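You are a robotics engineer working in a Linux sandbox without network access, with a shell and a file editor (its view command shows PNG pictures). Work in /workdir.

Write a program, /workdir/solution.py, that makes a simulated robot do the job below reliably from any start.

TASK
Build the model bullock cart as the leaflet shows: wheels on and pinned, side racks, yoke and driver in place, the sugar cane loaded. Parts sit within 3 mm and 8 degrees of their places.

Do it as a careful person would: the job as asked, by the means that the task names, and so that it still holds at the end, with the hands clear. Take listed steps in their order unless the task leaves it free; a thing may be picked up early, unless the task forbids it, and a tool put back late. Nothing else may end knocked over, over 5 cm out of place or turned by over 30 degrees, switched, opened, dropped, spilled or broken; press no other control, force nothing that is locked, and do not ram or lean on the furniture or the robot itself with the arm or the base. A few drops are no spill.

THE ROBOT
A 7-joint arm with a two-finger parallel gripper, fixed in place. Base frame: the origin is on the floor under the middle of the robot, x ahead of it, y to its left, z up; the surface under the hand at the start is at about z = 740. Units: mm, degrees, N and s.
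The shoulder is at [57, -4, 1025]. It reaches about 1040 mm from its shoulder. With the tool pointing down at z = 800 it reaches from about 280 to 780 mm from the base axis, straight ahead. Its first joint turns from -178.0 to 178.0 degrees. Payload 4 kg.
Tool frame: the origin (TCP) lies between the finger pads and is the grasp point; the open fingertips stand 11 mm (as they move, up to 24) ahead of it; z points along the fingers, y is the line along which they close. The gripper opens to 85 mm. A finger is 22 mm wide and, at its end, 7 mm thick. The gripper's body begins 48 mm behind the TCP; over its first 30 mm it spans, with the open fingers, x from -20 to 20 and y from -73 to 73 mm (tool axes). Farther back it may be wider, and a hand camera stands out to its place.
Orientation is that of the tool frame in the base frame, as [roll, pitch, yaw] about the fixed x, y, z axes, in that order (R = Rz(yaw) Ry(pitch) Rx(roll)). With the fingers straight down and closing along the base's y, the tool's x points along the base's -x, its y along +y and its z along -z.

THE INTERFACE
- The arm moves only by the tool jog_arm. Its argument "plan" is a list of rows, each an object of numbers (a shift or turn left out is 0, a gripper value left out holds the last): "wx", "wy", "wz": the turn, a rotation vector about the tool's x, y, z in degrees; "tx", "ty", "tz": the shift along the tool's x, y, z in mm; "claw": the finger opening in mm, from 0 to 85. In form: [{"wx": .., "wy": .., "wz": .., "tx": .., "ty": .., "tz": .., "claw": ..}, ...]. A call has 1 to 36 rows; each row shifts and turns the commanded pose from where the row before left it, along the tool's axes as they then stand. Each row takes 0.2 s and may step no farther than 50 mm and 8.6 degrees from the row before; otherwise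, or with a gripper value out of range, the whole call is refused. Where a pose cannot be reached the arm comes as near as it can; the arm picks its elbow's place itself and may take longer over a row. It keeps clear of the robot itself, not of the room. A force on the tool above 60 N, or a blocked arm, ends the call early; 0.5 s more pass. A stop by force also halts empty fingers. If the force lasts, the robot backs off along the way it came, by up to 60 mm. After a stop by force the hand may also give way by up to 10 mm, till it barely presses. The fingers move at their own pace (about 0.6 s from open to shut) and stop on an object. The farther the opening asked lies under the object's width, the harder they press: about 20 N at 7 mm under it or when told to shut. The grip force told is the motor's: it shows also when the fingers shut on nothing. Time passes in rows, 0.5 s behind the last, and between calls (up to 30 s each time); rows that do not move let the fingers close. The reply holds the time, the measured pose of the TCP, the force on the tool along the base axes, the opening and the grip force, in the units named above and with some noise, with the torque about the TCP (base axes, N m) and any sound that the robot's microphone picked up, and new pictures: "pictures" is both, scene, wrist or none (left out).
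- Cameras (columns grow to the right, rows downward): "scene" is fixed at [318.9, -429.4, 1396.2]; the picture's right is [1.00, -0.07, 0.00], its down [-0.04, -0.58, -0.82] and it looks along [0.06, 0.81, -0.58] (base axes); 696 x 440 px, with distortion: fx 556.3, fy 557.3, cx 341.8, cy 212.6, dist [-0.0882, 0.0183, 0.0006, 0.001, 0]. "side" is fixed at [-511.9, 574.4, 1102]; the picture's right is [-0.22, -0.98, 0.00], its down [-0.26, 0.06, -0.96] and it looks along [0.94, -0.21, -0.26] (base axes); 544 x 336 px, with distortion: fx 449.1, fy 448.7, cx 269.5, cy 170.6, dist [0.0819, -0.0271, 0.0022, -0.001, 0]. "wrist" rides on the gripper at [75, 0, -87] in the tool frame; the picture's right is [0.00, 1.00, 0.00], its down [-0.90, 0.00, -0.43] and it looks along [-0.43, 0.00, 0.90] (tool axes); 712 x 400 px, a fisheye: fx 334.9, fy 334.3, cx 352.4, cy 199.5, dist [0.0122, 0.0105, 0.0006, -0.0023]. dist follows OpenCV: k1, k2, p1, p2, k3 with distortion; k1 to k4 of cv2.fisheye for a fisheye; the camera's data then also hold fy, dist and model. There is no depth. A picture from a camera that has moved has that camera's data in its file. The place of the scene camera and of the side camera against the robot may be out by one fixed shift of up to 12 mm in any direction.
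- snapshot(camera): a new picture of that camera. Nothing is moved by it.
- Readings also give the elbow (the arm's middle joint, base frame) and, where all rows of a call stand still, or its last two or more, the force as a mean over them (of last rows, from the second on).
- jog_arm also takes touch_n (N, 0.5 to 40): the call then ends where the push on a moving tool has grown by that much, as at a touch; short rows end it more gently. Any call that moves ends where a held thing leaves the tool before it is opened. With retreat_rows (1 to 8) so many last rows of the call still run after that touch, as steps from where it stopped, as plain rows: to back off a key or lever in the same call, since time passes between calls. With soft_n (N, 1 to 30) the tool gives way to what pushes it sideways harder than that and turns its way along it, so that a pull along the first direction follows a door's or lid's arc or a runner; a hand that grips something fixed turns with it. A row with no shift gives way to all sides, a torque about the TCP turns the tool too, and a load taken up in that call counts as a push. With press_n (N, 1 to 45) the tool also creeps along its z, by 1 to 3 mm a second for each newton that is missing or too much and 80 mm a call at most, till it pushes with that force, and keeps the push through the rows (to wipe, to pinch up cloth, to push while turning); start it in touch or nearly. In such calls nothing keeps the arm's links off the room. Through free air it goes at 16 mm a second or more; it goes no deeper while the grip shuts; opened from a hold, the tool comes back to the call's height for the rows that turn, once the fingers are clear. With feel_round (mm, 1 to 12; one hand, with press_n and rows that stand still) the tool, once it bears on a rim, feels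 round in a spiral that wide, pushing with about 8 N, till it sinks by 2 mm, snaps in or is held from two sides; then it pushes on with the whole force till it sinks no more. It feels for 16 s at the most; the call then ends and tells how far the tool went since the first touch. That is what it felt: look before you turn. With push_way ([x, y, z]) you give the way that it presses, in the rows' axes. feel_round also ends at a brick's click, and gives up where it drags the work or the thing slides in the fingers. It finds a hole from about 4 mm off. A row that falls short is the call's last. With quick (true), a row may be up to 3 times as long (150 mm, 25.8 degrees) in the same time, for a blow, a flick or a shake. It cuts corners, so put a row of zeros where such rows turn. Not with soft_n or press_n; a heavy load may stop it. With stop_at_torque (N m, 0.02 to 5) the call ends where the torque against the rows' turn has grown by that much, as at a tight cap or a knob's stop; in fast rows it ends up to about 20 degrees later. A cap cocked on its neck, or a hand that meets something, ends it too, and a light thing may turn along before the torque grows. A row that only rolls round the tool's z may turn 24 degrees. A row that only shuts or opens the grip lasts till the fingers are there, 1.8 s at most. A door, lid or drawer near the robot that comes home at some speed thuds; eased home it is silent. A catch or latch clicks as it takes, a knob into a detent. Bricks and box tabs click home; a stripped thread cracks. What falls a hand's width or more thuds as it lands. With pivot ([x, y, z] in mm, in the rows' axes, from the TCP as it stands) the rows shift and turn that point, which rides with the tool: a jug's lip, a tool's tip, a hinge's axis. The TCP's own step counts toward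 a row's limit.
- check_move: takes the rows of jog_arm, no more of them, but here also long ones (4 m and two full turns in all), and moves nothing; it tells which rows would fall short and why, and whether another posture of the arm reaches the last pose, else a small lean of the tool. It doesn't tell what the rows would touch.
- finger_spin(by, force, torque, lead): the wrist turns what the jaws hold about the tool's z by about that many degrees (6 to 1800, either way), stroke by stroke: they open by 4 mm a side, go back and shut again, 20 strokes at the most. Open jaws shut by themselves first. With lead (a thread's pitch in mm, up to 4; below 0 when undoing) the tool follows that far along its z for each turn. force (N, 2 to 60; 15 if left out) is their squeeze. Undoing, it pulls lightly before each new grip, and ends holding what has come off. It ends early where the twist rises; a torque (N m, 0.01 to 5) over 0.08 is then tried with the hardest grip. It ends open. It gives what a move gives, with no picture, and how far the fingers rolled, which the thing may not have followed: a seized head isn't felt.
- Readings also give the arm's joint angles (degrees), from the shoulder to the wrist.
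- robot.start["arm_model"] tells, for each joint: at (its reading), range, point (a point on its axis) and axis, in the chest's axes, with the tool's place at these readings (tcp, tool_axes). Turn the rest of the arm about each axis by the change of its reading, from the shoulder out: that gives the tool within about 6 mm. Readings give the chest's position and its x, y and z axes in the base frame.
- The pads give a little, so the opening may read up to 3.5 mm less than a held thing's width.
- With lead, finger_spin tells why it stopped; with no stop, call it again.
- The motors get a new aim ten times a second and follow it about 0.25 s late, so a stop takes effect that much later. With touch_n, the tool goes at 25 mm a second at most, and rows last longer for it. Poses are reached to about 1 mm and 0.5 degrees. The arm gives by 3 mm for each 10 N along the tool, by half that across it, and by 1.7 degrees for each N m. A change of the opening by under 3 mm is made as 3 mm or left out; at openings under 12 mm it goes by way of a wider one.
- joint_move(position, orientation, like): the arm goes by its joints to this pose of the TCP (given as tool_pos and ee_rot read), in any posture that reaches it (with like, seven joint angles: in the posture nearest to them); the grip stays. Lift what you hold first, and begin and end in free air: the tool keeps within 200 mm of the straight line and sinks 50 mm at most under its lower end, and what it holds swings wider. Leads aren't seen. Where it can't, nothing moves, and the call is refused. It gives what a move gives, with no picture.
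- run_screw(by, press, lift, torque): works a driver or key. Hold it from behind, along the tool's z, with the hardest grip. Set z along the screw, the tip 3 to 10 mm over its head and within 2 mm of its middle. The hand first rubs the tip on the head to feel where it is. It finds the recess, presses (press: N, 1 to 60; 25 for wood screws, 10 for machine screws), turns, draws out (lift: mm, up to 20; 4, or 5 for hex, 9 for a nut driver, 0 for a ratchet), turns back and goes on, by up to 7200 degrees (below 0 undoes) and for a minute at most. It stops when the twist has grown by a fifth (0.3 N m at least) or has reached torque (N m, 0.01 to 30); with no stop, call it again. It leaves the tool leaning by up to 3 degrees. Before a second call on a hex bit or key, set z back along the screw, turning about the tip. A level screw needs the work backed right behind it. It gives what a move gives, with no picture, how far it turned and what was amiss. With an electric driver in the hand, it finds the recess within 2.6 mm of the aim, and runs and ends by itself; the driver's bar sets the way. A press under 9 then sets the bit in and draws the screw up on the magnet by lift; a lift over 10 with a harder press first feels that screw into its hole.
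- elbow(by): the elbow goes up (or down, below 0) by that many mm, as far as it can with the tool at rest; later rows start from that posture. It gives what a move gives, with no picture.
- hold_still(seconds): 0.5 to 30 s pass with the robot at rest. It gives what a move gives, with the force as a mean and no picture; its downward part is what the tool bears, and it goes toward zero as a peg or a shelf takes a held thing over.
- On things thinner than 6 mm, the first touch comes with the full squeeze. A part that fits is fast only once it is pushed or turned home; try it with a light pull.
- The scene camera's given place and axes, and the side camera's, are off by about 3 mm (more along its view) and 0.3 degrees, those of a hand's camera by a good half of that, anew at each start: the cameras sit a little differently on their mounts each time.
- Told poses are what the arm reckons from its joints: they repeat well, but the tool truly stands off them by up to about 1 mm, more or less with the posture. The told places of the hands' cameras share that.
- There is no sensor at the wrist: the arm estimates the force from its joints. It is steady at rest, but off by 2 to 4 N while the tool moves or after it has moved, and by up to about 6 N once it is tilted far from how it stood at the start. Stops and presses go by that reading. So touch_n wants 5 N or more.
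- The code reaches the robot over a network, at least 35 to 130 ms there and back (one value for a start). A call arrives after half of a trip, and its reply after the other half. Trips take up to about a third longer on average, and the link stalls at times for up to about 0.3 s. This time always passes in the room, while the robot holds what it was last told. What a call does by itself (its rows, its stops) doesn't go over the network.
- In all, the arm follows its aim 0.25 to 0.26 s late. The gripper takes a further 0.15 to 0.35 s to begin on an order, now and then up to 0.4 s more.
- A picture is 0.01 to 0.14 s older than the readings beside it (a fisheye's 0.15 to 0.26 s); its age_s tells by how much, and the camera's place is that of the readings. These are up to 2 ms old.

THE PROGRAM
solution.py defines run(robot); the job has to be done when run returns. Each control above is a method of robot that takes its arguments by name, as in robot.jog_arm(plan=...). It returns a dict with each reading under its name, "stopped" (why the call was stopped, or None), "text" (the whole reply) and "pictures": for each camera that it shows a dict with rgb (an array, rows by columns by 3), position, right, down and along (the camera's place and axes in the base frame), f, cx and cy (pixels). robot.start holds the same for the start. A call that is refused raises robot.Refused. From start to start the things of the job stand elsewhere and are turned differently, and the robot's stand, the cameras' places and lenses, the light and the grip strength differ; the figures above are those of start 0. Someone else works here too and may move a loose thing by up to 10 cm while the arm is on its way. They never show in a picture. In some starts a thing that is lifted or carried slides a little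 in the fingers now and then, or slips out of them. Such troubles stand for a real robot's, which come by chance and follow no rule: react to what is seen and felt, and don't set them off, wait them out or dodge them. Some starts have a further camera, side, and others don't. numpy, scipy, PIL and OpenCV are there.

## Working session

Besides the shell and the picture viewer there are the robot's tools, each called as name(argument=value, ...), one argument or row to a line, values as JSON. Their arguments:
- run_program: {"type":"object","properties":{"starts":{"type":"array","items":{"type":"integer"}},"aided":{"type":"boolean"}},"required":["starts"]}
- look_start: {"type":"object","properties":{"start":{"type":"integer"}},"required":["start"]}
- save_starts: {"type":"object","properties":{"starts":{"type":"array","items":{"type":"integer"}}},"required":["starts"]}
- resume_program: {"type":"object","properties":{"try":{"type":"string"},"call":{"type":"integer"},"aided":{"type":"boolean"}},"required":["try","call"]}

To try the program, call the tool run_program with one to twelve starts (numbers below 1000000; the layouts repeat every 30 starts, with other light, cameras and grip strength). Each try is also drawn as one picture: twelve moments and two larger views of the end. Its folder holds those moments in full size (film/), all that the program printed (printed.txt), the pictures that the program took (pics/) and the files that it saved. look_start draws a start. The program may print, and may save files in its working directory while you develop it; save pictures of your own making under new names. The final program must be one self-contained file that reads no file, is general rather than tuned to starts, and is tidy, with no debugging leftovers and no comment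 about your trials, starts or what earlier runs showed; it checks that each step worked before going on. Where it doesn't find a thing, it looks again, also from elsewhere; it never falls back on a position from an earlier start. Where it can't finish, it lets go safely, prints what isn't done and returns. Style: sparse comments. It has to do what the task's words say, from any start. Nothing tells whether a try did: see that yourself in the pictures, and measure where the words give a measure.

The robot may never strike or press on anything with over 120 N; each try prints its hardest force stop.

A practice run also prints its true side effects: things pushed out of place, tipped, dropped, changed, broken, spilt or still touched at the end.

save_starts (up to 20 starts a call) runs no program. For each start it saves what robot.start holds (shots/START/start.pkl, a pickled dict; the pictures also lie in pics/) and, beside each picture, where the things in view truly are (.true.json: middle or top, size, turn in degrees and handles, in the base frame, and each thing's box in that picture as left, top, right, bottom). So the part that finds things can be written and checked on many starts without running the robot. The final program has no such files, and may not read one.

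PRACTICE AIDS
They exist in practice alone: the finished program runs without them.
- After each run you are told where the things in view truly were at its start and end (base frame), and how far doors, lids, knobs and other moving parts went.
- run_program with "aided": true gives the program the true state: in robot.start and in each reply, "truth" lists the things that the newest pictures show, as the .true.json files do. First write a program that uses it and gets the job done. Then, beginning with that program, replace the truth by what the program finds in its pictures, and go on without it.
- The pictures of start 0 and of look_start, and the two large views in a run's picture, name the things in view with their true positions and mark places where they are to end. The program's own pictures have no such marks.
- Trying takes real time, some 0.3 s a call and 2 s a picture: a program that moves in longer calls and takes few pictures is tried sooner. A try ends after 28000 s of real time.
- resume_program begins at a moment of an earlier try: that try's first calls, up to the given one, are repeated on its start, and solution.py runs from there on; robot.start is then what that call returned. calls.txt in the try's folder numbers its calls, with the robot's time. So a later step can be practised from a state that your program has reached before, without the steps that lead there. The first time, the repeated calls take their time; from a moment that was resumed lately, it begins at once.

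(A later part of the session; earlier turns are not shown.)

```bash
cd /workdir; cat src/c_vision.py
```

```text
# ---------------------------------------------------------------- vision

def colour_table():
    """How well each cell of the colour cube, in units of the table's grey, suits each colour."""
    def within(value, low, high, soft):
        return np.clip(1 + np.minimum(value - low, high - value) / soft, 0, 1)

    cube = np.stack(np.meshgrid(*[(np.arange(64) + 0.5) / 32] * 3, indexing="ij"), -1).astype(np.float32)
    hue, sat, value = cv2.cvtColor(cube.reshape(64, -1, 3), cv2.COLOR_RGB2HSV).reshape(-1, 3).T
    return np.stack([np.max([within(wrap(hue - np.mean(h)) + np.mean(h), *h, 6) * within(sat, *s, 0.08)
                             * within(value, *v, 0.15) for h, s, v in ranges], axis=0)
                     for ranges in PALETTE.values()], 1).astype(np.float32)


SUITS = colour_table()
COARSE = 3


def sample(image, uv):
    uv = uv.astype(np.float32)
    return cv2.remap(image, uv[..., 0], uv[..., 1], cv2.INTER_CUBIC, borderMode=cv2.BORDER_REPLICATE)


class Camera:
    """What is learnt about the wrist camera: its seat on the tool and its colour cast."""

    def __init__(self):
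        self.mount, self.tints = None, []


class View:
    def __init__(self, camera, picture, tool, opening):
        self.camera, self.tool, self.opening = camera, tool, opening
        if camera.mount is None:
            camera.mount = inv(tool) @ frame(picture["position"], np.array(picture["along"]), np.array(picture["right"]))
        self.focal = np.array([picture["f"], picture["fy"]], np.float32)
        self.centre = np.array([picture["cx"], picture["cy"]], np.float32)
        self.dist = [float(k) for k in picture["dist"]]
        self.rgb = picture["rgb"].astype(np.float32)
        self.size = np.array(self.rgb.shape[1::-1])
        u, v = np.meshgrid(*[np.arange(COARSE // 2, n + COARSE // 2, COARSE) for n in self.size])
        self.grid = np.stack([u, v], -1)
        self.free = np.isinf(self.render([])[0]) & (self.rgb.max(2) > 3)
        self.cells, self.blown = self.balance(), self.rgb.min(2) >= 235

    @property
    def pose(self):
        return self.tool @ self.camera.mount

    def balance(self):
        """Each pixel's cell in the colour cube."""
        value = self.rgb.mean(2) + 1
        tints = self.rgb / value[..., None]
        tint = np.median(self.camera.tints, axis=0) if self.camera.tints else np.ones(3, np.float32)
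        for width in (0.3, 0.15, 0.1):
            grey = self.free & (np.ptp(tints / tint, axis=2) < width) & (value > 75)
            clean = grey & (self.rgb.max(2) < 250)
            if clean.mean() > 0.08:
                tint = np.median(tints[clean][::9], axis=0)
        if clean.mean() > 0.2:
            self.camera.tints.append(tint)
        usual = np.median(value[grey]) if grey.mean() > 0.03 else 160
        total, count = (cv2.blur(a.astype(np.float32), (121, 121)) for a in (value * grey, grey))
        scaled = np.minimum(self.rgb / tint, 255 / tint.max()) / ((total + 0.2 * usual) / (count + 0.2))[..., None]
        scaled[self.rgb.max(2) >= 250] *= 4
        cell = (scaled / np.maximum(scaled.max(2, keepdims=True) / 1.99, 1) * 32).astype(np.int32)
        return cell[..., 0] * 4096 + cell[..., 1] * 64 + cell[..., 2]

    def grain(self, board):
        """How much each of a board's pixels is like the wood round it, or like a shadow on that."""
        window = (int(10000 / max(self.pose[2, 3] - TABLE, 120)) * 2 + 1,) * 2
        warm = weight = board * SUITS[:, [COLOUR["orange"], COLOUR["brass"], COLOUR["wood"]]].max(1)[self.cells]
        for limit in (45, 32) if board.any() else ():
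            usual = (cv2.blur(self.rgb * weight[..., None], window) + 0.01) / (cv2.blur(weight, window) + 1e-4)[..., None]
            shade = np.minimum(self.rgb.sum(2) / usual.sum(2), 1.02)
            weight = warm * np.clip((limit - abs(self.rgb - usual * shade[..., None]).max(2)) / 12, 0, 1)
        return weight

    @cached_property
    def detail(self):
        return cv2.GaussianBlur(self.rgb, (0, 0), 1) - cv2.GaussianBlur(self.rgb, (0, 0), 5)

    def shades(self, pose, points):
        """The picture's detail at a thing's points, scaled so that the product of two samples is their likeness."""
        shades = sample(self.detail, self.project(carry(pose, points))[None]).ravel()
        return unit(shades - shades.mean())

    def visible_dots(self, body, others):
        dots = body.shape.dots[:, :3]
        points = carry(body.pose, dots)
        uv = self.project(points)
        shown = self.trace(others + [body], uv)[0] > norm(points - self.pose[:3, 3], axis=1) - 1.5
        return dots[shown] if shown.sum() > 20 else dots

    def stretch(self, theta):
        t, k = theta * theta, self.dist
        return 1 + t * (k[0] + t * (k[1] + t * (k[2] + t * k[3])))

    def pixels(self, local):
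        r = np.hypot(local[..., 0], local[..., 1]) + 1e-6
        theta = np.minimum(np.arctan2(r, local[..., 2]), 1.5)
        return local[..., :2] * (theta * self.stretch(theta) / r)[..., None] * self.focal + self.centre

    def project(self, points):
        return self.pixels(carry(inv(self.pose), points))

    def rays(self, uv):
        m = (uv - self.centre) / self.focal
        r = theta = norm(m, axis=-1, keepdims=True) + 1e-9
        for _ in range(4):
            theta = r / self.stretch(theta)
        return np.concatenate([m * np.sin(theta) / r, np.cos(theta)], -1) @ self.pose[:3, :3].T

    def index(self, uv, margin=0):
        """Row and column of pixels, and which of them lie in the picture."""
        k = (uv + 0.5).astype(np.int32)
        u, v = np.clip(k[..., 0], margin, self.size[0] - 1 - margin), np.clip(k[..., 1], margin, self.size[1] - 1 - margin)
        return (v, u), (u == k[..., 0]) & (v == k[..., 1])

    def trace(self, bodies, uv):
        placed = [(b.shape.solids, b.pose) for b in bodies] + [(fingers(round(self.opening, 1)), self.tool)]
        return cast(placed, self.pose[:3, 3], self.rays(uv))

    def render(self, bodies):
        maps = self.trace(bodies, self.grid.reshape(-1, 2))
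        return [m.reshape(self.grid.shape[:2]).repeat(COARSE, 0).repeat(COARSE, 1)[:self.size[1], :self.size[0]]
                for m in maps]

    def explain(self, bodies):
        """Notes how far the known things are, and how well they account for each pixel."""
        depth, colour = self.render(bodies)
        self.depth = np.where(self.rgb.max(2) > 3, depth, 0).astype(np.float32)
        self.known = self.grain(colour == COLOUR["wood"])
        colour = np.where(colour == COLOUR["wood"], COLOUR["plain wood"], colour)
        for c in np.unique(colour):
            region = cv2.dilate((colour == c).astype(np.uint8), np.ones((7, 7), np.uint8)) > 0
            self.known[region] = np.maximum(self.known[region], SUITS[self.cells[region], c])

    def weigh(self, shape, poses, count):
        """Per pose: the share of the dots in sight, of those that suit their pixel, and of those that are news."""
        local = (inv(self.pose) @ poses).astype(np.float32)
        dots = shape.dots[:count].astype(np.float32)
        outlook = (np.einsum("ij,ijk->ik", -local[:, :3, 3], local[:, :3, :3]) @ OUTLOOKS.T).argmax(1)
        points = carry(local, dots[:, :3])
        normals = dots[:, 3:6] @ np.swapaxes(local[:, :3, :3], 1, 2)
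        distance = np.sqrt(np.einsum("ijk,ijk->ij", points, points))
        at, inside = self.index(self.pixels(points))
        seen = np.maximum(-np.einsum("ijk,ijk->ij", points, normals) / distance, 0)
        suit = SUITS[self.cells[at], dots[:, 6].astype(int)]
        seen *= inside & (distance < self.depth[at] + 5) & shape.exposed[outlook, :count] & ((suit > 0.5) | ~self.blown[at])
        suit *= seen
        return np.array([seen.mean(1), suit.mean(1), (suit * (1 - self.known[at])).mean(1)])

    def edges(self, body, others, reach):
        """Pairs points on the body's outline with the picture's edges, up to `reach` pixels away."""
        rows = body.shape.edges
        eye = carry(inv(body.pose), self.pose[None, :3, 3]) - rows[:, :3]
        rim = ((rows[:, 6:9] * eye).sum(1) > 0) != ((rows[:, 9:12] * eye).sum(1) > 0)
        rows, distance = rows[rim], norm(eye[rim], axis=1)
        uv, ahead, aside = (self.project(carry(body.pose, rows[:, :3] + 0.1 * step))
                            for step in (0, rows[:, 3:6], rows[:, 6:9] + rows[:, 9:12]))
        run = unit(ahead - uv)
        out = run[:, ::-1] * (1, -1)
        out *= np.sign(((aside - uv) * out).sum(1, keepdims=True))
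        colour = rows[:, 13].astype(int)
        keep = self.index(uv, 4)[1]
        depth, colours = (m.reshape(3, -1) for m in self.trace(others + [body], np.vstack(
            [uv - 0.7 * out, uv + 0.7 * out, uv + 2.5 * out])))
        keep &= (colours[0] == colour) & (colours[1] != colour) & (colours[2] != colour)
        keep &= (depth[0] > distance - 6) & (depth[2] > distance - 12)
        weight = rows[:, 12] * norm(ahead - uv, axis=1) * 10
        rows, uv, run, out, colour, weight = (a[keep] for a in (rows, uv, run, out, colour, weight))
        if not len(rows):
            return np.zeros((0, 9))

        steps = np.arange(-reach - 2, reach + 2.1, 0.5)
        line = uv[:, None] + steps[:, None] * out[:, None]
        profile = sum(sample(self.rgb, line + k * run[:, None]) for k in (-1, 0, 1)) / 3
        slope = norm(profile[:, 5:-3] - profile[:, 3:-5], axis=2)
        suit = SUITS[self.cells[self.index(line)[0]], colour[:, None]]
        appeal = np.sqrt(slope) * (0.15 + suit[:, :-8]) * (1.6 - suit[:, 8:])
        steps = steps[4:-4]
        best = (appeal / (1 + (steps / (reach + 1)) ** 2)).argmax(1)
        near = np.abs(steps - steps[best, None]) < 1.6
        peak = (slope * near).max(1)
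        mass = np.maximum(slope - 0.6 * peak[:, None], 0) * near + 1e-9
        found = uv + out * ((mass * steps).sum(1) / mass.sum(1))[:, None]
        return np.column_stack([rows[:, :3], found, out, weight, peak > 9])


def weigh(shape, poses, views, count):
    return sum(view.weigh(shape, poses, count) for view in views)


def merit(shape, poses, views, count):
    seen, suit, news = weigh(shape, poses, views, count)
    lowest = carry(poses, shape.dots[:count, :3])[..., 2].min(1) - TABLE
    if not shape.rests:
        lowest = 0
    return news - 0.7 * (seen - suit) - 0.03 * np.maximum(-lowest - 3, 0) - 0.0005 * np.maximum(lowest - 12, 0)


def climb(shape, pose, views, spread, rounds=12):
    """Random search for the pose that covers most of the thing's colours."""
    spread = np.array(spread, float)
    for k in range(rounds):
        steps = rng.normal(size=(70, 6)) * spread * (rng.random((70, 6)) < 0.7)
        steps[0] = 0
        merits = merit(shape, nudge(pose, steps), views, 200 if k < rounds - 3 else 500)
        pose = nudge(pose, steps[np.argsort(-merits)[:4]].T @ (0.55, 0.25, 0.12, 0.08))
        spread *= 0.82
    return pose


def guesses(shape, view, near, radius, heading, count=1000):
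    """Poses that put a point of the thing's key colour on a pixel of that colour; half are set square to `heading`."""
    news = cv2.blur(SUITS[view.cells, shape.key] * (1 - view.known) * (view.depth > 0), (3, 3))
    _, blobs = cv2.connectedComponents((news > 0.4).astype(np.uint8))
    v, u = np.nonzero(blobs)
    eye, rays = view.pose[:3, 3], view.rays(np.column_stack([u, v]))
    ground = eye + rays * (TABLE + 20 - eye[2]) / np.minimum(rays[:, 2:], -0.05)
    chance = np.bincount(blobs[v, u])[blobs[v, u]] ** -0.7 * news[v, u] ** 2
    chance = chance * (norm(ground[:, :2] - near[:2], axis=1) < radius + shape.size / 2 + 40)
    if not chance.any():
        return np.zeros((0, 4, 4))
    rays = rays[rng.choice(len(u), count, p=chance / chance.sum())]
    rests = np.array(shape.rests or [UPRIGHT])
    yaws = np.where(rng.random(count) < 0.5, rng.normal(heading, 10, count), rng.uniform(-180, 180, count))
    poses = nudge(rests[rng.integers(len(rests), size=count)], np.outer(yaws, [0] * 5 + [1]))
    marks = shape.dots[shape.dots[:, 6] == shape.key, :3]
    marks = carry(poses, marks[rng.integers(len(marks), size=(count, 1))])[:, 0]
    support = rng.choice([0, 0, 0, 6, 12, 20, 27, 78], count) if shape.rests else 0
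    poses[:, 2, 3] = TABLE + support - (poses[:, 2, :3] @ shape.corners.T).min(1)
    distance = (poses[:, 2, 3] + marks[:, 2] - eye[2]) / rays[:, 2]
    poses[:, :3, 3] = eye + rays * distance[:, None] - marks
    return poses[(distance > 0) & (norm(poses[:, :2, 3] - near[:2], axis=1) < radius)]


def spread_of(shape, scale=1.0):
    step = scale * min(2 + shape.size / 12, 20)
    return [step, step, step, 10 * scale, 10 * scale, 18 * scale] if shape.rests else [step, step, 0, 0, 0, 8 * scale]


def search(shape, views, near, radius, heading):
    """The likeliest poses of a thing, given what the views have been told is there already."""
    def ranked(poses):
        return poses[np.argsort(-merit(shape, poses, views, 100))[:300]]

    poses = np.vstack([guesses(shape, view, near, radius, heading) for view in views])
    if not len(poses):
        return []
    poses = ranked(poses)
    tries = np.repeat(poses[None], 9, 0)
    tries[1:] = nudge(tries[1:].reshape(-1, 4, 4),
                      rng.normal(size=(8 * len(poses), 6)) * spread_of(shape, 0.5)).reshape(8, -1, 4, 4)
    picks = merit(shape, tries.reshape(-1, 4, 4), views, 100).reshape(9, -1).argmax(0)
    starts = []
    for pose in ranked(tries[picks, np.arange(len(poses))]):
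        close = [p for p in starts if norm(p[:2, 3] - pose[:2, 3]) < shape.size / 2]
        alike = [p for p in close if not shape.rests or angle(p[2, :3], pose[2, :3]) < 30]
        if len(starts) < 8 and len(close) < 4 and len(alike) < 2:
            starts.append(pose)
    return [climb(shape, pose, views, spread_of(shape, 0.7)) for pose in starts]


def solve(misses, weights, spread, step, reach):
    """Robust least squares for a step that is expected within `spread` of zero."""
    spread = np.asarray(spread, float)
    for _ in range(4):
        miss = misses(step)
        slopes = np.column_stack([(misses(step + 0.01 * e) - miss) / 0.01 for e in np.eye(len(step))])
        scale = max(reach ** 2 / 20, 0.5, 1.5 * np.median(abs(miss)))
        w = weights / (1 + (miss / scale) ** 2) / scale ** 2 / 8
        step = step - np.linalg.solve(slopes.T @ (w[:, None] * slopes) + np.diag(spread ** -2),
                                      slopes.T @ (w * miss) + step * spread ** -2)
    return step


def misses_of(view, pairs, pose):
    return ((view.project(carry(pose, pairs[:, :3])) - pairs[:, 3:5]) * pairs[:, 5:7]).sum(1)


def refine(body, views, others, spread, reaches=(6, 3, 2, 2), axes=None):
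    """Fits the body's outline to the pictures; returns the share of the outline that meets an edge.

    The spread is told along and about `axes`. A seventh unknown is how much glare and blur widen the thing.
    """
    axes = shift(*body.at) if axes is None else axes
    anchor, step = inv(axes) @ body.pose, np.zeros(7)

    def misses(step):
        pose = axes @ motion(step[:6]) @ anchor
        return np.concatenate([misses_of(v, p, pose) for v, p in zip(views, pairs)]) + step[6]

    for reach in reaches:
        pairs = [view.edges(body, others, reach) for view in views]
        length, real = np.vstack(pairs)[:, 7:].T
        if length.sum() < 20:
            return 0.0
        step = solve(misses, length * real, [*spread, 0.25], step, reach)
        body.pose = axes @ motion(step[:6]) @ anchor
    return float((length * real * (abs(misses(step)) < 1)).sum() / length.sum())


def calibrate(camera, views):
    """Finds how the camera truly sits from where the finger pads appear."""
    def misses(step):
        camera.mount = told @ motion(step)
        return np.concatenate([misses_of(v, p, v.tool) for v, p in zip(views, pairs)])

    told, step = camera.mount, np.zeros(6)
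    pads = Shape(fingers(round(views[0].opening, 1))[:4], 2, "dark")
    for reach in (10, 8, 5, 3, 2):
        pairs = [view.edges(Body("pads", view.tool, pads), [], reach) for view in views]
        step = solve(misses, np.vstack(pairs)[:, 7:].prod(1) / len(views), [1.3, 1.3, 1.8, 0.2, 0.2, 0.2], step, reach)
        camera.mount = told @ motion(step)


def eye_marks(doll, view):
    """Round the doll's head at the height of its eyes, per degree of bearing: how dark a spot is there, and how well seen."""
    t = np.radians(np.arange(360))
    out = np.column_stack([np.cos(t), np.sin(t), 0 * t])
    rings = np.array([doll.at + doll.pose[:3, 2] * z + out * 8.85 for z in (19.5, 20.2, 20.9)])
    light = sample(view.rgb, view.project(rings))[..., 0].mean(0) + 1
    dark = np.clip(1 - light / median_filter(light, 55, mode="wrap"), 0, 1)
    facing = out @ unit((view.pose[:3, 3] - doll.at) * (1, 1, 0))
    return dark, np.clip((facing - 0.3) * 2, 0, 1)


def gaze(marks):
    """The bearing in which the doll looks, and how plainly both eyes were seen."""
    dark = sum(d * w for d, w in marks) / np.maximum(sum(w for _, w in marks), 0.7)
    dark = gaussian_filter1d(dark, 4, mode="wrap")
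    pair = np.sqrt(np.roll(dark, 22) * np.roll(dark, -22))
    return pair.argmax(), pair.max()
```

```bash
cd /workdir; cat src/d_world.py
```

```text
# ---------------------------------------------------------------- what is where

Fit = namedtuple("Fit", "pose seen suit news outline")


def levelled(pose):
    return shift(*pose[:2, 3], TABLE) @ turn(Z, bearing(pose[:3, 0]))


def squared(kind, pose):
    """The same pose, with a round part's x axis pointing up or else away from the robot."""
    if kind not in ROUND:
        return pose
    return frame(pose[:3, 3], pose[:3, 2], Z if 4 < angle(pose[:3, 2], Z) < 176 else pose[:3, 3] * (1, 1, 0))


def rested(kind, pose, within):
    """The pose with its most nearly upright axis set upright, if that takes only a small turn."""
    pose = squared(kind, pose)
    axis = pose[:3, np.argmax(abs(pose[2, :3]))]
    axis = axis * np.sign(axis[2])
    return nudge(pose, swing(axis, Z)) if angle(axis, Z) < within else pose


def stood_up(kind, pose):
    pose = max((pose @ t for t in TURNS.get(kind, [UPRIGHT])), key=lambda p: p[2, 2])
    middle = shift(*SHAPES[kind].dots[:, :3].mean(0))
    return nudge(pose @ middle, swing(pose[:3, 2] + 1e-6 * X, Z)) @ inv(middle)


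def sound(kind, fit):
    return fit.seen > 0.08 and fit.suit > 0.45 and fit.news > 0.18 and fit.outline > (0.65 if kind == "pin" else 0.45)


class World:
    def __init__(self):
        self.bodies = []

    def all(self, kind):
        return [b for b in self.bodies if b.kind == kind]

    def besides(self, *bodies):
        return [b for b in self.bodies if b not in bodies]

    @property
    def cart(self):
        return self.all("cart")[0]

    def missing(self):
        return [kind for k, kind in enumerate(STOCK) if STOCK[:k + 1].count(kind) > len(self.all(kind))]

    def forget(self, body):
        """A lost part is searched for anew; the big things keep their last known places."""
        dbg("lost", body.kind)
        if body.shape.rests:
            self.bodies.remove(body)

    def put(self, body, pose):
        """What is on the cart goes with it."""
        for rider in self.bodies:
            if body.kind == "cart" and rider.seat:
                rider.pose = pose @ inv(body.pose) @ rider.pose
        body.pose = squared(body.kind, pose)

    def fit(self, kind, pose, views, others):
        """Refines a pose and judges it; the views must have been told of the others."""
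        body = Body(kind, pose)
        if body.shape.rests:
            body.pose = rested(kind, pose, 25 if kind == "pin" else 10)
            lean = 1.5 if kind in ("pin", "cane") and abs(body.pose[2, :3]).max() > 0.999 else 4
            outline = refine(body, views, others, [5, 5, 5, lean, lean, 10])
        else:
            body.pose = levelled(pose)
            outline = refine(body, views, others, [8, 8, 1, 0.07, 0.07, 4], (10, 6, 3, 2, 2))
        seen, suit, news = weigh(body.shape, body.pose[None], views, 1200)[:, 0]
        return Fit(body.pose, seen, suit / (seen + 1e-9), news / (seen + 1e-9), outline)

    def rating(self, kind, fit, others):
        """Colour and outline speak for a pose; floating in the air or being upset speaks against it."""
        shape = SHAPES[kind]
        points = carry(fit.pose, shape.cloud)
        gap = points[:, 2].min() - TABLE
        for other in others:
            if gap > 3 and norm(other.at - fit.pose[:3, 3]) < other.shape.size + shape.size / 2:
                local = carry(inv(other.pose), points[points[:, 2] < fit.pose[2, 3] + 5])
                gap = min(gap, *(s.distance(local).min() for s in other.shape.solids))
        colour = (fit.news - 0.7 * (1 - fit.suit)) * min(fit.seen / 0.3, 1) + 0.1 * fit.seen
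        upright = max((fit.pose @ t)[2, 2] for t in TURNS.get(kind, [UPRIGHT]))
        askew = turned(squared(kind, fit.pose), rested(kind, fit.pose, 90))
        return float(colour + fit.outline - 0.03 * max(gap - 3, 0) - 0.15 * (1 - upright) - 0.01 * min(askew, 10))

    def best(self, kind, poses, views, others, expected=None):
        def worth(fit):
            rating = self.rating(kind, fit, others)
            if expected is None:
                return rating
            away = norm((fit.pose - expected)[:3, 3])
            return rating + 0.3 - away / 300 + (away < 15 and rating > 1) + 0.06 * (away < 3)

        merits = merit(SHAPES[kind], np.array(poses), views, 1200) if poses else []
        likely = [poses[k] for k in np.argsort(merits)[::-1][:5] if merits[k] > 0.4 * max(merits) - 0.05]
        if expected is not None:
            likely.append(expected)
        elif self.all("cart"):
            likely += [self.cart.pose @ s.pose for s in SEATS if s.kind == kind and all(b.seat is not s for b in others)]
        fits = [self.fit(kind, pose, views, others) for pose in likely]
        for fit in fits[:]:
            if kind in ("yoke", "rack", "pin", "cane") and turned(fit.pose, stood_up(kind, fit.pose)) > 4:
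                fits.append(self.fit(kind, stood_up(kind, fit.pose), views, others))
        if kind == "board" and fits:
            likeliest = max(fits, key=worth).pose
            fits += [self.fit(kind, likeliest @ shift(20 * s, 20 * t) @ turn(Z, 90), views, others)
                     for s, t in product(SIDES, SIDES)]
        dbg(kind, [(f.pose[:3, 3].round(1).tolist(), round(angle(f.pose[:3, 2], Z)), *np.round(f[1:], 2).tolist(), round(self.rating(kind, f, others), 2)) for f in fits], level=2)
        fit = max((fit for fit in fits if sound(kind, fit)), default=None, key=worth)
        return fit if fit and worth(fit) > 0.95 else None

    def locate(self, body, views, radius=140):
        """Finds a known thing again at or near its place."""
        riders = [b for b in self.bodies if b.seat and body.kind == "cart"]
        others = self.besides(body)
        for view in views:
            view.explain(others)
        shape = body.shape
        fit = None if shape.rests else self.fit(body.kind, body.pose, views, others)
        if not (fit and fit.suit > 0.3 and fit.outline > 0.75):
            if riders:
                others = self.besides(body, *riders)
                for view in views:
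                    view.explain(others)
            poses = search(shape, views, body.at, radius, bearing(body.pose[:3, 0]))
            poses.append(climb(shape, body.pose, views, spread_of(shape, 0.6)))
            fit = self.best(body.kind, poses, views, others, body.pose)
        if fit:
            self.put(body, fit.pose)
        dbg_fit("locate", body, fit, views)
        return fit

    def astray(self, body, views):
        """Whether the pictures show the body's place without it; the views must have been told of all bodies."""
        seen, suit, _ = weigh(body.shape, body.pose[None], views, 400)[:, 0]
        if seen < 0.08 * len(views):
            return False
        if body.kind in ("cart", "board"):
            pairs = [view.edges(body, self.besides(body), 8) for view in views]
            close = np.concatenate([abs(misses_of(v, p, body.pose)) < 6 for v, p in zip(views, pairs)])
            length, real = np.vstack(pairs)[:, 7:].T
            return (length * real * close).sum() < 0.45 * length.sum() - 30
        return suit < (0.15 if body.shape.size < 70 else 0.4) * seen

    def gone(self, bodies, views):
        for view in views:
            view.explain(self.bodies)
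        return [body for body in bodies if self.astray(body, views)]

    def review(self, views, *skip):
        """Follows things that were moved, and forgets the parts that these views don't show any more."""
        for body in self.gone([b for b in self.besides(*skip) if not b.seat], views):
            if not self.locate(body, views):
                self.forget(body)

    def discover(self, views):
        for kind in self.missing():
            # A gleam on a thing that isn't known yet may have been taken for a pin.
            doubtful = [b for b in self.all("pin") if kind != "pin" and not b.seat]
            others = self.besides(*doubtful)
            for view in views:
                view.explain(others)
            near = self.cart.at if self.all("cart") else views[len(views) // 2].tool[:3, 3]
            areas = [(near, 400 if kind == "leaflet" else 700)] * 2 + [(near, 350)]
            if SHAPES[kind].rests:
                areas[1:1] = [(board.at, 220) for board in self.all("board")]
            for middle, radius in areas:
                poses = search(SHAPES[kind], views, middle, radius, bearing(near) - 90)
                fit = self.best(kind, poses, views, others)
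                if fit and fit.seen > 0.11:
                    body = Body(kind, squared(kind, fit.pose))
                    gleams = [b for b in doubtful if body.shape.rests
                              and body.shape.gap(carry(inv(body.pose) @ b.pose, b.shape.corners)) < -2]
                    self.bodies = self.besides(*gleams) + [body]
                    dbg_fit("found", body, fit, views)
                    break

    def error(self, part, seat):
        """A part's offset from a seat, in the cart's axes, and its angle to it."""
        pose = inv(self.cart.pose) @ part.pose
        if part.kind in ROUND:
            tilt = min(angle((pose @ t)[:3, 2], seat.pose[:3, 2]) for t in TURNS[part.kind][::24])
        else:
            tilt = turned(seat.pose, pose @ np.array(TURNS[part.kind])).min()
        return pose[:3, 3] - seat.pose[:3, 3], tilt
```

```bash
cd /workdir; cat src/e_plan.py
```

```text
# ---------------------------------------------------------------- planning

SHOULDER = np.array([60.0, 0, 1025])
UPPER_ARM, FOREARM, WRIST = 420.8, 314.4, 309.5
OPEN = 85

Pick = namedtuple("Pick", "cost tool grip opening")
Put = namedtuple("Put", "cost turn drop opening")


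def wrist_roll(tool):
    """The last joint's angle with the elbow up, or None where the arm can't take the pose that way."""
    reach = tool[:3, 3] - WRIST * tool[:3, 2] - SHOULDER
    far, reach = norm(reach), unit(reach)
    if not 260 < far < 726:
        return None
    cos = (far ** 2 + FOREARM ** 2 - UPPER_ARM ** 2) / (2 * far * FOREARM)
    forearm = cos * reach + np.sqrt(1 - cos ** 2) * unit(reach * reach[2] - Z)
    hinge = unit(np.cross(forearm, tool[:3, 2]))
    if not 14 < angle(forearm, tool[:3, 2]) < 110 or hinge @ np.cross(Z, reach) < -0.1:
        return None
    return bearing([tool[:3, 0] @ np.cross(tool[:3, 2], hinge), tool[:3, 0] @ hinge])


def strain(tool):
    slope = angle(tool[:3, 2], -Z)
    roll = wrist_roll(tool) if slope < 70 else None
    if roll is None or abs(roll) > 160:
        return np.inf
    far = norm(tool[:3, 3] - WRIST * tool[:3, 2] - SHOULDER)
    return slope ** 2 / 150 + max(abs(roll) - 110, 0) / 3 + max(far - 700, 0)


def polar(tool, roll=None):
    """Bearing, radius, height, lean and twist of a tool pose; paths are straight in these."""
    offset = tool[:3, 3] - SHOULDER
    local = turn(Z, -bearing(offset)) @ tool
    lean = swing(-Z, local[:3, 2])
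    roll = (wrist_roll(tool) or 0) if roll is None else roll
    twist = roll + wrap(bearing((motion(-lean) @ local)[:3, 0]) - roll)
    return np.array([bearing(offset), norm(offset[:2]), tool[2, 3], *lean[3:5], twist])


def unpolar(way):
    heading, radius, height, lean_x, lean_y, twist = way
    return (shift(*SHOULDER[:2], height) @ turn(Z, heading) @ motion([radius, 0, 0, lean_x, lean_y, 0])
            @ turn(Z, twist) @ turn(X, 180))


def pointing(point, lean, twist):
    """The tool at a point, leaning away from the robot."""
    offset = point - SHOULDER
    return unpolar([bearing(offset), norm(offset[:2]), point[2], 0, -lean, twist])


def inward(tool):
    return unit((SHOULDER - tool[:3, 3]) * (1, 1, 0))


def polar_path(stations):
    path = []
    for a, b in zip(stations, stations[1:]):
        d = b - a
        run = norm([np.radians(d[0]) * max(a[1], b[1]), d[1], d[2]])
        count = int(max(run / 40, (norm(d[3:5]) + abs(d[5]) + abs(d[0])) / 8)) + 1
        path += [unpolar(a + d * (k + 1) / count) for k in range(count)]
    return path


def lowest(bulk, pose):
    return carry(pose, bulk.corners)[:, 2].min()


def clearance(bulk, pose, bodies):
    gap = min(AMPLE, lowest(bulk, pose) - TABLE)
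    for body in bodies:
        if norm(body.at - pose[:3, 3]) < body.shape.size + bulk.size:
            relative = inv(pose) @ body.pose
            gap = min(gap, bulk.gap(carry(relative, body.shape.cloud)), body.shape.gap(carry(inv(relative), bulk.corners)))
    return gap


def tightness(bulk, poses, bodies):
    """What it costs to pass close by things; infinite where one would be touched."""
    gap = AMPLE
    for pose in poses:
        gap = min(gap, clearance(bulk, pose, bodies))
        if gap < 0.4:
            return np.inf
    return 25 / gap


def backed(tool, distances=(0, 7, 16, 28, 42, 60)):
    return [tool @ shift(z=-d) for d in distances]


def by_strain(tools):
    costs = [strain(tool) for tool in tools]
    return [(costs[k], k) for k in np.argsort(costs) if costs[k] < np.inf]


def plan_pick(part, grip, bodies, limit=np.inf, like=None):
    tools, best = part.pose @ np.array(TURNS[part.kind]) @ grip.pose, None
    tools = tools if like is None else tools[turned(like, tools) < 20]
    for cost, k in by_strain(tools):
        if cost + 7 >= limit:
            break
        lift = max(1 - clearance(hand(grip.width), tools[k], bodies), 0)
        tool = moved(tools[k], Z * lift)
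        tries = sum(alike(tool, tried, 10, 10) for tried in part.tried)
        if lift > 2 or tries > 2 or strain(tool @ shift(z=-30)) == np.inf:
            continue
        cost += 5 * lift + 30 * max(tries - 1, 0)
        for slack in (16, 9, 5):
            extra = tightness(hand(grip.width + slack), backed(tool), bodies)
            if cost + extra + 50 / slack < limit and tightness(hand(grip.width), [tool], bodies) < np.inf:
                limit = cost + extra + 50 / slack
                best = Pick(limit, tool, grip, min(grip.width + slack, OPEN))
            if extra < 50 / slack:
                break
    return best


def way_in(seat, pose):
    """Poses from home back along the seat's way, and up from there."""
    poses = [moved(pose, -seat.way * d) for d in np.linspace(0, seat.entry + 6, 2 + int(seat.entry / 8))]
    return poses + [moved(poses[-1], Z * d) for d in (15, 35, 60)]


def plan_put(seat, hold, width, bodies, limit=np.inf):
    if seat.sideways and abs(hold[1, 2]) < 0.9:  # a wheel goes on only when held by its rim
        return None
    turns, best = TURNS[seat.kind], None
    tools = seat.pose @ np.array(turns) @ inv(hold)
    for cost, k in by_strain(tools):
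        for drop in seat.drops:
            if cost + 5 * drop + 10 >= limit:
                break
            tool = moved(tools[k], -seat.way * drop)
            poses = way_in(seat, tool)
            total = cost + 5 * drop + tightness(hand(width), poses, bodies)
            for slack in (12, 6) if total < limit and strain(poses[-4]) < np.inf else ():
                extra = 50 / slack + tightness(hand(width + slack), backed(tool), bodies)
                if total + extra < limit:
                    limit = total + extra
                    best = Put(limit, turns[k], drop, width + slack)
    return best


def plan_grip(part, bodies, put_cost=lambda grip, limit: 0):
    """The cheapest pick, given what it would cost to put the part down from each grip."""
    best, limit = None, np.inf
    for grip in sorted(GRIPS[part.kind], key=lambda g: g.cost):
        pick = plan_pick(part, grip, bodies, limit - grip.cost)
        total = pick.cost + grip.cost + put_cost(grip, limit - pick.cost - grip.cost) if pick else np.inf
        if total < limit:
            best, limit = pick._replace(cost=total), total
    return best


def plan_mount(part, seat, bodies):
    def put_cost(grip, limit):
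        put = plan_put(seat, inv(grip.pose), grip.width, bodies, limit)
        return put.cost if put else np.inf

    return plan_grip(part, bodies, put_cost)


def blockers(seat, bodies):
    """What is in the way of a part going to its seat."""
    return [b for b in bodies if (b.shape.rests or seat.sideways and b.kind != "cart") and not b.seat and min(
        SHAPES[seat.kind].gap(carry(inv(pose) @ b.pose, b.shape.cloud)) for pose in way_in(seat, seat.pose)) < 6]


def serving_cost(seats, cart_pose, bodies):
    """What it costs to serve the seats from plain grips, with the cart at this pose and no loose part in the way."""
    fixed, total = [Body("cart", cart_pose)] + [b for b in bodies if b.kind in ("board", "leaflet")], 0
    for seat in (seat.on(cart_pose) for seat in seats):
        cost = np.inf
        for grip in GRIPS[seat.kind] if not blockers(seat, fixed) else ():
            put = grip.cost < 30 and plan_put(seat, inv(grip.pose), grip.width, fixed, cost)
            cost = put.cost if put else cost
        total += cost
    return total


def plan_route(start, roll, goal, loads, bodies):
    """Poses that take the tool to the goal: straight if that is near, or else over the top of everything."""
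    def gap(tool):
        return min(clearance(bulk, tool @ hold, bodies) for bulk, hold in loads)

    def raised(way, inward):
        way = way - (0, inward, 0, 0, 0, 0)
        way[2] = max(way[2], height)
        while way[1] > 380 and wrist_roll(unpolar(way)) is None:
            way *= (1, 0.98, 1, 0.97, 0.97, 1)
        return way

    a, b = polar(start, roll), polar(goal)
    wanted = min(12, gap(start), gap(goal)) - 1
    tops = [carry(o.pose, o.shape.corners)[:, 2].max() for o in bodies if o.kind != "leaflet"]
    between = [unpolar(a + (b - a) * t) for t in np.linspace(0, 1, 7)]
    hang = max(tool[2, 3] - lowest(bulk, tool @ hold) for tool in between for bulk, hold in loads)
    options = [[a, b]] if alike(start, goal, 130, 35) else []
    for extra, inward in ((0, 0), (0, 50), (40, 0), (40, 110), (100, 60), (100, 180)):
        height = max(tops + [TABLE + 90]) + 22 + hang + extra
        ends = [raised(a, 0), raised(a, inward), raised(b, inward), raised(b, 0)]
        options += [[a, *ends, b], [a, *ends[1:3], b]][:2 if inward else 1]
    best, widest = None, 0
    for stations in options:
        path = polar_path([s for k, s in enumerate(stations) if not k or abs(s - stations[k - 1]).max() > 0.01])
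        least = min([gap(tool) for tool in path], default=AMPLE)
        if least >= wanted:
            return path
        if least > widest:
            best, widest = path, least
    if best is None:
        raise Trouble("there is no free way for the hand")
    return best


# ---------------------------------------------------------------- the arm

class Arm:
    def __init__(self, robot):
        self.robot = robot
        self.note(robot.start)

    def note(self, reply):
        self.pose = shift(*reply["tool_pos"])
        self.pose[:3, :3] = Rotation.from_euler("xyz", reply["ee_rot"], degrees=True).as_matrix()
        self.opening, self.roll = reply["gripper_width"], reply["joint angles"][6]
        dbg_reply(reply)
        return reply

    def jog(self, rows, **options):
        return self.note(self.robot.jog_arm(plan=rows, **options))

    def follow(self, poses, **options):
        """Runs through the poses; returns the reason if it was stopped."""
        steps = [inv(a) @ b for a, b in zip([self.pose] + poses, poses)]
        rows = [dict(zip(("tx", "ty", "tz", "wx", "wy", "wz"), map(float, [*s[:3, 3], *rotvec(s)]))) for s in steps]
        for k in range(0, len(rows), 36):
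            stopped = self.jog(rows[k:k + 36], **options)["stopped"]
            if stopped:
                return stopped
        return None

    def line(self, goal, stride=25, **options):
        step = np.r_[goal[:3, 3] - self.pose[:3, 3], rotvec(goal @ inv(self.pose))]
        count = int(max(norm(step[:3]) / stride, norm(step[3:]) / 6)) + 1
        return self.follow([nudge(self.pose, step * (k + 1) / count) for k in range(count)], **options)

    def off(self, goal):
        return norm(goal[:3, 3] - self.pose[:3, 3])

    def settle(self, goal, within=0.35):
        for _ in range(4):
            if self.off(goal) > within or turned(self.pose, goal) > 0.5:
                self.line(goal)

    def claw(self, opening):
        self.jog([{"claw": float(opening)}, {}])

    def unfold(self, tool):
        """Goes to a high pose with the elbow up, whatever the posture was."""
        heading, *_, twist = polar(tool)
        self.note(self.robot.joint_move(
            position=tool[:3, 3].tolist(), like=[float(heading), 25, 0, 80, 0, 70, float(twist)],
            orientation=Rotation.from_matrix(tool[:3, :3]).as_euler("xyz", degrees=True).tolist()))
```

```bash
cd /workdir; sed -n 1,310p src/f_task.py
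```

```text
# ---------------------------------------------------------------- the job

PECKS = [np.zeros(2)] + [radius * np.array([np.cos(t), np.sin(t)]) for radius, count in ((0.8, 6), (1.5, 11), (2.3, 15))
                         for t in np.arange(count) * 2 * np.pi / count]
TOLERANCE, PEG_TOLERANCE, TILT_TOLERANCE = 2.5, 4.0, 7.0
WHEEL_LIFT = 14.0


class Builder:
    def __init__(self, robot):
        self.robot, self.arm, self.world, self.camera = robot, Arm(robot), World(), Camera()
        self.held = self.hold = self.width = self.seeming = self.marks = self.shades = None
        self.heading, self.tries_in_grip, self.facing_forward = 0, 0, False

    # ------------------------------------------------------------ moving and looking

    def loads(self):
        return [(hand(round(self.arm.opening)), UPRIGHT)] + ([(self.held.shape, self.hold)] if self.held else [])

    def roomy(self, tool):
        bodies = self.world.besides(self.held)
        return strain(tool) < np.inf and all(clearance(bulk, tool @ hold, bodies) > 8 for bulk, hold in self.loads())

    def check_hold(self):
        if self.held and self.arm.opening < self.width - 5:
            part, self.held = self.held, None
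            self.world.bodies.remove(part)
            raise Trouble(f"the {part.kind} slipped out of the fingers")

    def go(self, goal):
        arm = self.arm
        stopped = arm.follow(plan_route(arm.pose, arm.roll, goal, self.loads(), self.world.besides(self.held)))
        self.check_hold()
        if not stopped and arm.off(goal) > 3:
            arm.settle(goal, 2)
        if stopped or arm.off(goal) > 8:
            raise Trouble(stopped or "the arm fell short")

    def look(self):
        picture = self.arm.jog([{}, {}], pictures="wrist")["pictures"]["wrist"]
        self.check_hold()
        if self.held:
            self.held.pose = self.arm.pose @ self.hold
        view = View(self.camera, picture, self.arm.pose, self.arm.opening)
        dbg_view(self, view)
        return view

    def look_from(self, tools):
        """A picture from the first of these poses that has room, in a list."""
        for tool in tools:
            if self.roomy(tool):
                self.go(tool)
                return [self.look()]
        return []

    def in_sight(self, thing, tool):
        """The share of a thing that nothing hides from the camera at this tool pose."""
        eye = (tool @ self.camera.mount)[:3, 3]
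        to = carry(thing.pose, thing.shape.dots[:60, :3]) - eye
        placed = [(b.shape.solids, b.pose) for b in self.world.besides(thing, self.held)]
        return np.mean(cast(placed + [(fingers(round(self.arm.opening)), tool)], eye, unit(to))[0] > norm(to, axis=1) - 2)

    def look_around(self, thing, tool):
        """Two pictures of a thing from behind a tool pose, one of them from the side."""
        side = 1 if (self.arm.pose[:3, 3] - tool[:3, 3]) @ tool[:3, 1] > 0 else -1
        views = []
        for asides in ((60 * side, -60 * side, 35 * side, -35 * side), (0,)):
            tools = [moved(tool @ shift(0, aside, -back), inward(tool) * pull + Z * up)
                     for up, pull in ((0, 0), (0, 30), (35, 30), (35, 70), (80, 110))
                     for back in (80, 105, 60) for aside in asides]
            views += self.look_from(t for t in tools if self.in_sight(thing, t) > 0.5) or self.look_from(tools)
        if not views:
            raise Trouble("there is no room to look from")
        return views

    def vantage(self, thing):
        """The tool pose at a thing from behind which it shows best."""
        def worth(tool):
            back = tool @ shift(z=-90)
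            return self.roomy(back) and (2 + self.in_sight(thing, back) - angle(tool[:3, 2], -Z) / 150
                                         - abs(polar(tool)[5] - self.arm.roll) / 900)

        return max((pointing(thing.at, lean, twist) for lean in (45, 30, 15, 0) for twist in range(-135, 136, 45)), key=worth)

    def survey(self, heading, radius=525, twist=90, asides=(-40, -20, 0, 20, 40)):
        tools = [unpolar([heading + aside, radius, 1080, 0, 0, twist]) @ turn(Y, 18) for aside in asides]
        tools = sorted(tools, key=lambda t: bearing(t[:3, 3]), reverse=bool(polar(self.arm.pose)[0] > heading))
        return [view for tool in tools for view in self.look_from([tool])]

    def prepare(self):
        scene = self.robot.start["pictures"]["scene"]
        eye, sight = np.array(scene["position"]), np.array(scene["along"])
        self.heading = bearing(eye + sight * (TABLE - eye[2]) / sight[2] - SHOULDER)
        self.arm.claw(OPEN)
        try:
            self.arm.unfold(unpolar([self.heading - 40, 450, 1100, 0, 0, 90]))
        except self.robot.Refused:
            self.arm.line(moved(self.arm.pose, Z * max(1080 - self.arm.pose[2, 3], 0)))
        views = self.survey(self.heading)
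        calibrate(self.camera, views)
        self.world.discover(views)
        self.search(set(STOCK))

    def search(self, kinds):
        """Surveys the table from ever new places while one of these things is missing."""
        for radius, twist, aside in ((490, -90, 0), (580, 90, 10), (420, 90, -10), (560, -90, -10)):
            if not kinds & set(self.world.missing()):
                return
            if self.world.all("cart"):
                self.heading = bearing(self.world.cart.at - SHOULDER)
            views = self.survey(self.heading + aside, radius, twist)
            self.world.review(views)
            self.world.discover(views)

    def examine(self, part, tool):
        views = self.look_around(part, tool)
        self.world.review(views, part)
        if not self.world.locate(part, views):
            self.world.forget(part)
            self.world.discover(views)
            raise Trouble(f"the {part.kind} isn't where it was")
        return views

    # ------------------------------------------------------------ taking a part

    def take(self, part, seat):
        """Picks a part up in a grip from which it can go to the seat, whose pose is in the base frame."""
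        pick = plan_mount(part, seat, self.world.besides(part))
        for _ in range(3):
            if not pick:
                raise Trouble(f"no grip suits the {part.kind}")
            planned, before = pick, part.pose
            part.tried.append(pick.tool)
            views = self.examine(part, pick.tool)
            others = self.world.besides(part)
            pick = plan_pick(part, pick.grip, others, like=pick.tool)
            if not pick and alike(before, part.pose, 3, 6):
                tool = part.pose @ inv(before) @ planned.tool
                pick = clearance(hand(planned.opening), tool, others) > -1 and planned._replace(tool=tool)
            pick = pick or plan_mount(part, seat, others)
            if pick and alike(planned.tool, pick.tool, 25, 25):
                break
        else:
            raise Trouble(f"the {part.kind} doesn't stay in one place")
        dbg_pick(part, pick)
        self.reach(pick)
        view = self.look()
        before = part.pose
        for v in views + [view]:
            v.explain(others)
        fit = self.world.fit(part.kind, part.pose, views + [view], others)
        dbg_fit("preclose", Body(part.kind, fit.pose), fit, views + [view])
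        if self.world.gone([part], [view]) or not sound(part.kind, fit) or norm((fit.pose - before)[:3, 3]) > 3.5:
            raise Trouble(f"the {part.kind} isn't between the fingers")
        part.pose = fit.pose
        self.close(part, pick.grip)
        self.withdraw()
        self.track(self.look())

    def reach(self, pick):
        arm = self.arm
        arm.claw(pick.opening)
        self.go(pick.tool @ shift(z=-30))
        arm.settle(pick.tool @ shift(z=-30), 0.6)
        if arm.line(pick.tool, 3, touch_n=8):
            dbg("  reach touched %.1f short" % arm.off(pick.tool))
            if arm.off(pick.tool) > 3:
                raise Trouble("the fingers met something")
            arm.line(arm.pose @ shift(z=-1.5))
        else:
            arm.settle(pick.tool, 0.6)

    def close(self, part, grip):
        """Shuts the fingers, which centre the part and square it to themselves."""
        arm = self.arm
        arm.claw(0)
        dbg("  closed", arm.opening)
        if abs(arm.opening - grip.width) > 4:
            raise Trouble(f"the fingers didn't close on the {part.kind}")
        meant, seen = inv(grip.pose), inv(arm.pose) @ part.pose
        if part.kind in ROUND:
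            seen = frame(seen[:3, 3], seen[:3, 2] * np.sign(seen[:3, 2] @ meant[:3, 2]), meant[:3, 0])
        else:
            seen = min(seen @ np.array(TURNS[part.kind]), key=lambda pose: turned(meant, pose))
        step = np.r_[(seen - meant)[:3, 3], rotvec(seen @ inv(meant))]
        dbg("  off grip", step)
        self.held, self.hold, self.width = part, nudge(meant, step * (1, 0, 1, 0, 1, 0)), arm.opening
        part.seat, part.doubted, part.tried, self.tries_in_grip = None, False, [], 0
        view = self.look()
        seen = Body(part.kind, part.pose)
        outline = refine(seen, [view], self.world.besides(part), [1, 1, 1, 1.5, 1.5, 1.5], (5, 3, 2, 2))
        self.seeming, self.marks = inv(view.tool) @ seen.pose, view.visible_dots(seen, self.world.besides(part))
        self.shades = view.shades(seen.pose, self.marks)
        dbg("  seeming", view.n, "%.2f" % outline, np.r_[(self.seeming - self.hold)[:3, 3], rotvec(self.seeming @ inv(self.hold))])

    def withdraw(self):
        """Draws the held part off the axle if it is on one, and lifts it."""
        arm, part = self.arm, self.held
        part.pose = arm.pose @ self.hold
        for seat in SEATS[:2] if part.kind == "wheel" else ():
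            offset, _ = self.world.error(part, seat)
            left = seat.entry + offset @ seat.way
            if norm(offset[1:]) < 8 and 0 < left < seat.entry + 10:
                arm.line(moved(arm.pose, -seat.on(self.world.cart.pose).way * (left + 6)), 3)
        arm.line(moved(arm.pose, Z * 30), 5)
        self.check_hold()

    def track(self, view):
        """Notices whether the held part has slid or swung, by comparing with how it seemed when it was gripped."""
        part, others, tool = self.held, self.world.besides(self.held), view.tool
        pads = tool @ shift(z=fingertip(self.width) - 10)
        down = unit(-Z + tool[:3, 1] * tool[2, 1])
        axes = frame(pads[:3, 3], down, np.cross(tool[:3, 1], down))
        view.explain(others)
        anchor = inv(axes) @ tool @ self.seeming
        lever = carry(anchor, part.shape.dots[:, :3])[:, 0].mean()
        swings = (0, -8 * np.sign(lever), -20 * np.sign(lever)) if abs(lever) > 7 else (0,)
        fits = []
        for slid, swung in product((0, 2, 5, 8, 12), swings):
            body = Body(part.kind, axes @ motion([0, 0, slid, 0, swung, 0]) @ anchor)
            spread = [0.1, 0.1, 3 if slid else 0.1, 0.2, 5 if swung else 0.2, 0.2]
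            outline = refine(body, [view], others, spread, (4, 3, 2, 2), axes)
            seen, suit, _ = view.weigh(part.shape, body.pose[None], 1200)[:, 0]
            likeness = view.shades(body.pose, self.marks) @ self.shades
            fits.append((outline + suit / (seen + 0.02) + likeness / 2 - 0.07 * (bool(slid) + bool(swung)), body.pose))
        score, pose = max(fits, key=lambda f: f[0])
        change = inv(tool) @ pose @ inv(self.seeming)
        dbg_track(self, view, fits, pose)
        if score > 1.05 and norm(carry(change @ self.hold - self.hold, part.shape.corners), axis=1).max() > 1.5:
            self.hold, self.seeming = change @ self.hold, change @ self.seeming
            part.pose = tool @ self.hold
            dbg("  SLID")

    # ------------------------------------------------------------ putting a part down

    def home(self, seat, put):
        return moved(seat.pose @ put.turn @ inv(self.hold), -seat.way * put.drop)

    def poised(self, seat, put, gap):
        return moved(self.home(seat, put), -seat.way * (seat.entry - put.drop + gap))

    def plan_put(self, seat):
        put = plan_put(seat, self.hold, round(self.width), self.world.besides(self.held))
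        if not put or blockers(seat, self.world.besides(self.held)):
            raise Trouble(f"the way for the {seat.kind} isn't free")
        return put

    def line_up(self, seat, base):
        """Brings the held part to just before a seat on the base body, looking at both as it comes."""
        for _ in range(4):
            put, before = self.plan_put(seat.on(base.pose)), base.pose
            ready = self.poised(seat.on(base.pose), put, 6)
            vantage = self.vantage(Body(seat.kind, seat.on(base.pose).pose)) @ shift(z=-45)
            views = self.look_from(moved(tool, Z * up + inward(tool) * pull)
                                   for tool in ((vantage, ready) if angle(ready[:3, 2], -Z) > 25 else (ready, vantage))
                                   for pull in (0, 20, 50, 90) for up in (60, 85, 40, 120))
            if not views:
                raise Trouble("there is no room to look from")
            self.track(views[0])
            self.world.review(views, base, self.held)
            if not self.world.locate(base, views):
                raise Trouble(f"the {base.kind} isn't where it was")
            if not alike(base.pose, before, 10, 5):
                continue
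            put, before = self.plan_put(seat.on(base.pose)), base.pose
            self.go(self.poised(seat.on(base.pose), put, 6))
            views.append(self.look())
            self.track(views[1])
            if self.world.gone([base], views[1:]):
                self.world.locate(base, views[1:])
            elif self.world.locate(base, views) and norm((base.pose - before)[:3, 3]) < 5:
                dbg_put(self, seat, put)
                return put
            self.arm.line(moved(self.arm.pose, Z * 30))
        raise Trouble(f"the {base.kind} doesn't stay in one place")

    def drop_in(self, seat, put):
        """Lowers the held part into its hole, trying round about where it meets the rim."""
        arm = self.arm
        for peck in PECKS:
            aside = np.r_[peck, 0]
            arm.settle(moved(self.poised(seat, put, 3), aside), 0.3)
            home = moved(self.home(seat, put), aside)
            touched = arm.line(moved(home, -Z * (0 if put.drop else 1.5)), 1.2, touch_n=seat.push)
            self.check_hold()
            left = arm.pose[2, 3] - home[2, 3]
            dbg("  peck", peck, "left %.1f" % left, (arm.pose - home)[:2, 3], bool(touched))
            if left < max(2.5, 0.45 * (seat.entry - put.drop)):
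                arm.line(moved(arm.pose, Z * (0.8 if touched else 0)))
                return
            arm.line(moved(arm.pose, Z * (seat.entry - put.drop + 3 - left)), 4)
        raise Trouble(f"the {seat.kind} doesn't go in")

    def axle_height(self, ready):
        """Touches the held wheel down on the table; returns the tool's height that sets the bore level with the axle."""
        arm = self.arm
        arm.line(ready, 4)
        touched = arm.line(moved(ready, -Z * (WHEEL_LIFT + 6)), 1.2, touch_n=6)
        self.check_hold()
        height = arm.pose[2, 3] + WHEEL_LIFT if touched else ready[2, 3]
        dbg("  touch-down %.1f" % (height - ready[2, 3]), bool(touched))
        arm.line(moved(ready, Z * (height - ready[2, 3])), 4)
        return height

    def push_wheel(self, seat, distance):
        """Moves the held wheel along the axle; returns how far the light cart gave way."""
        arm, cart = self.arm, self.world.cart
        before, start = seat.on(cart.pose), arm.pose
        way = unit(before.way * (1, 1, 0))
        arm.line(moved(start, way * distance), 2 if distance > 10 else 1.2, touch_n=seat.push)
```

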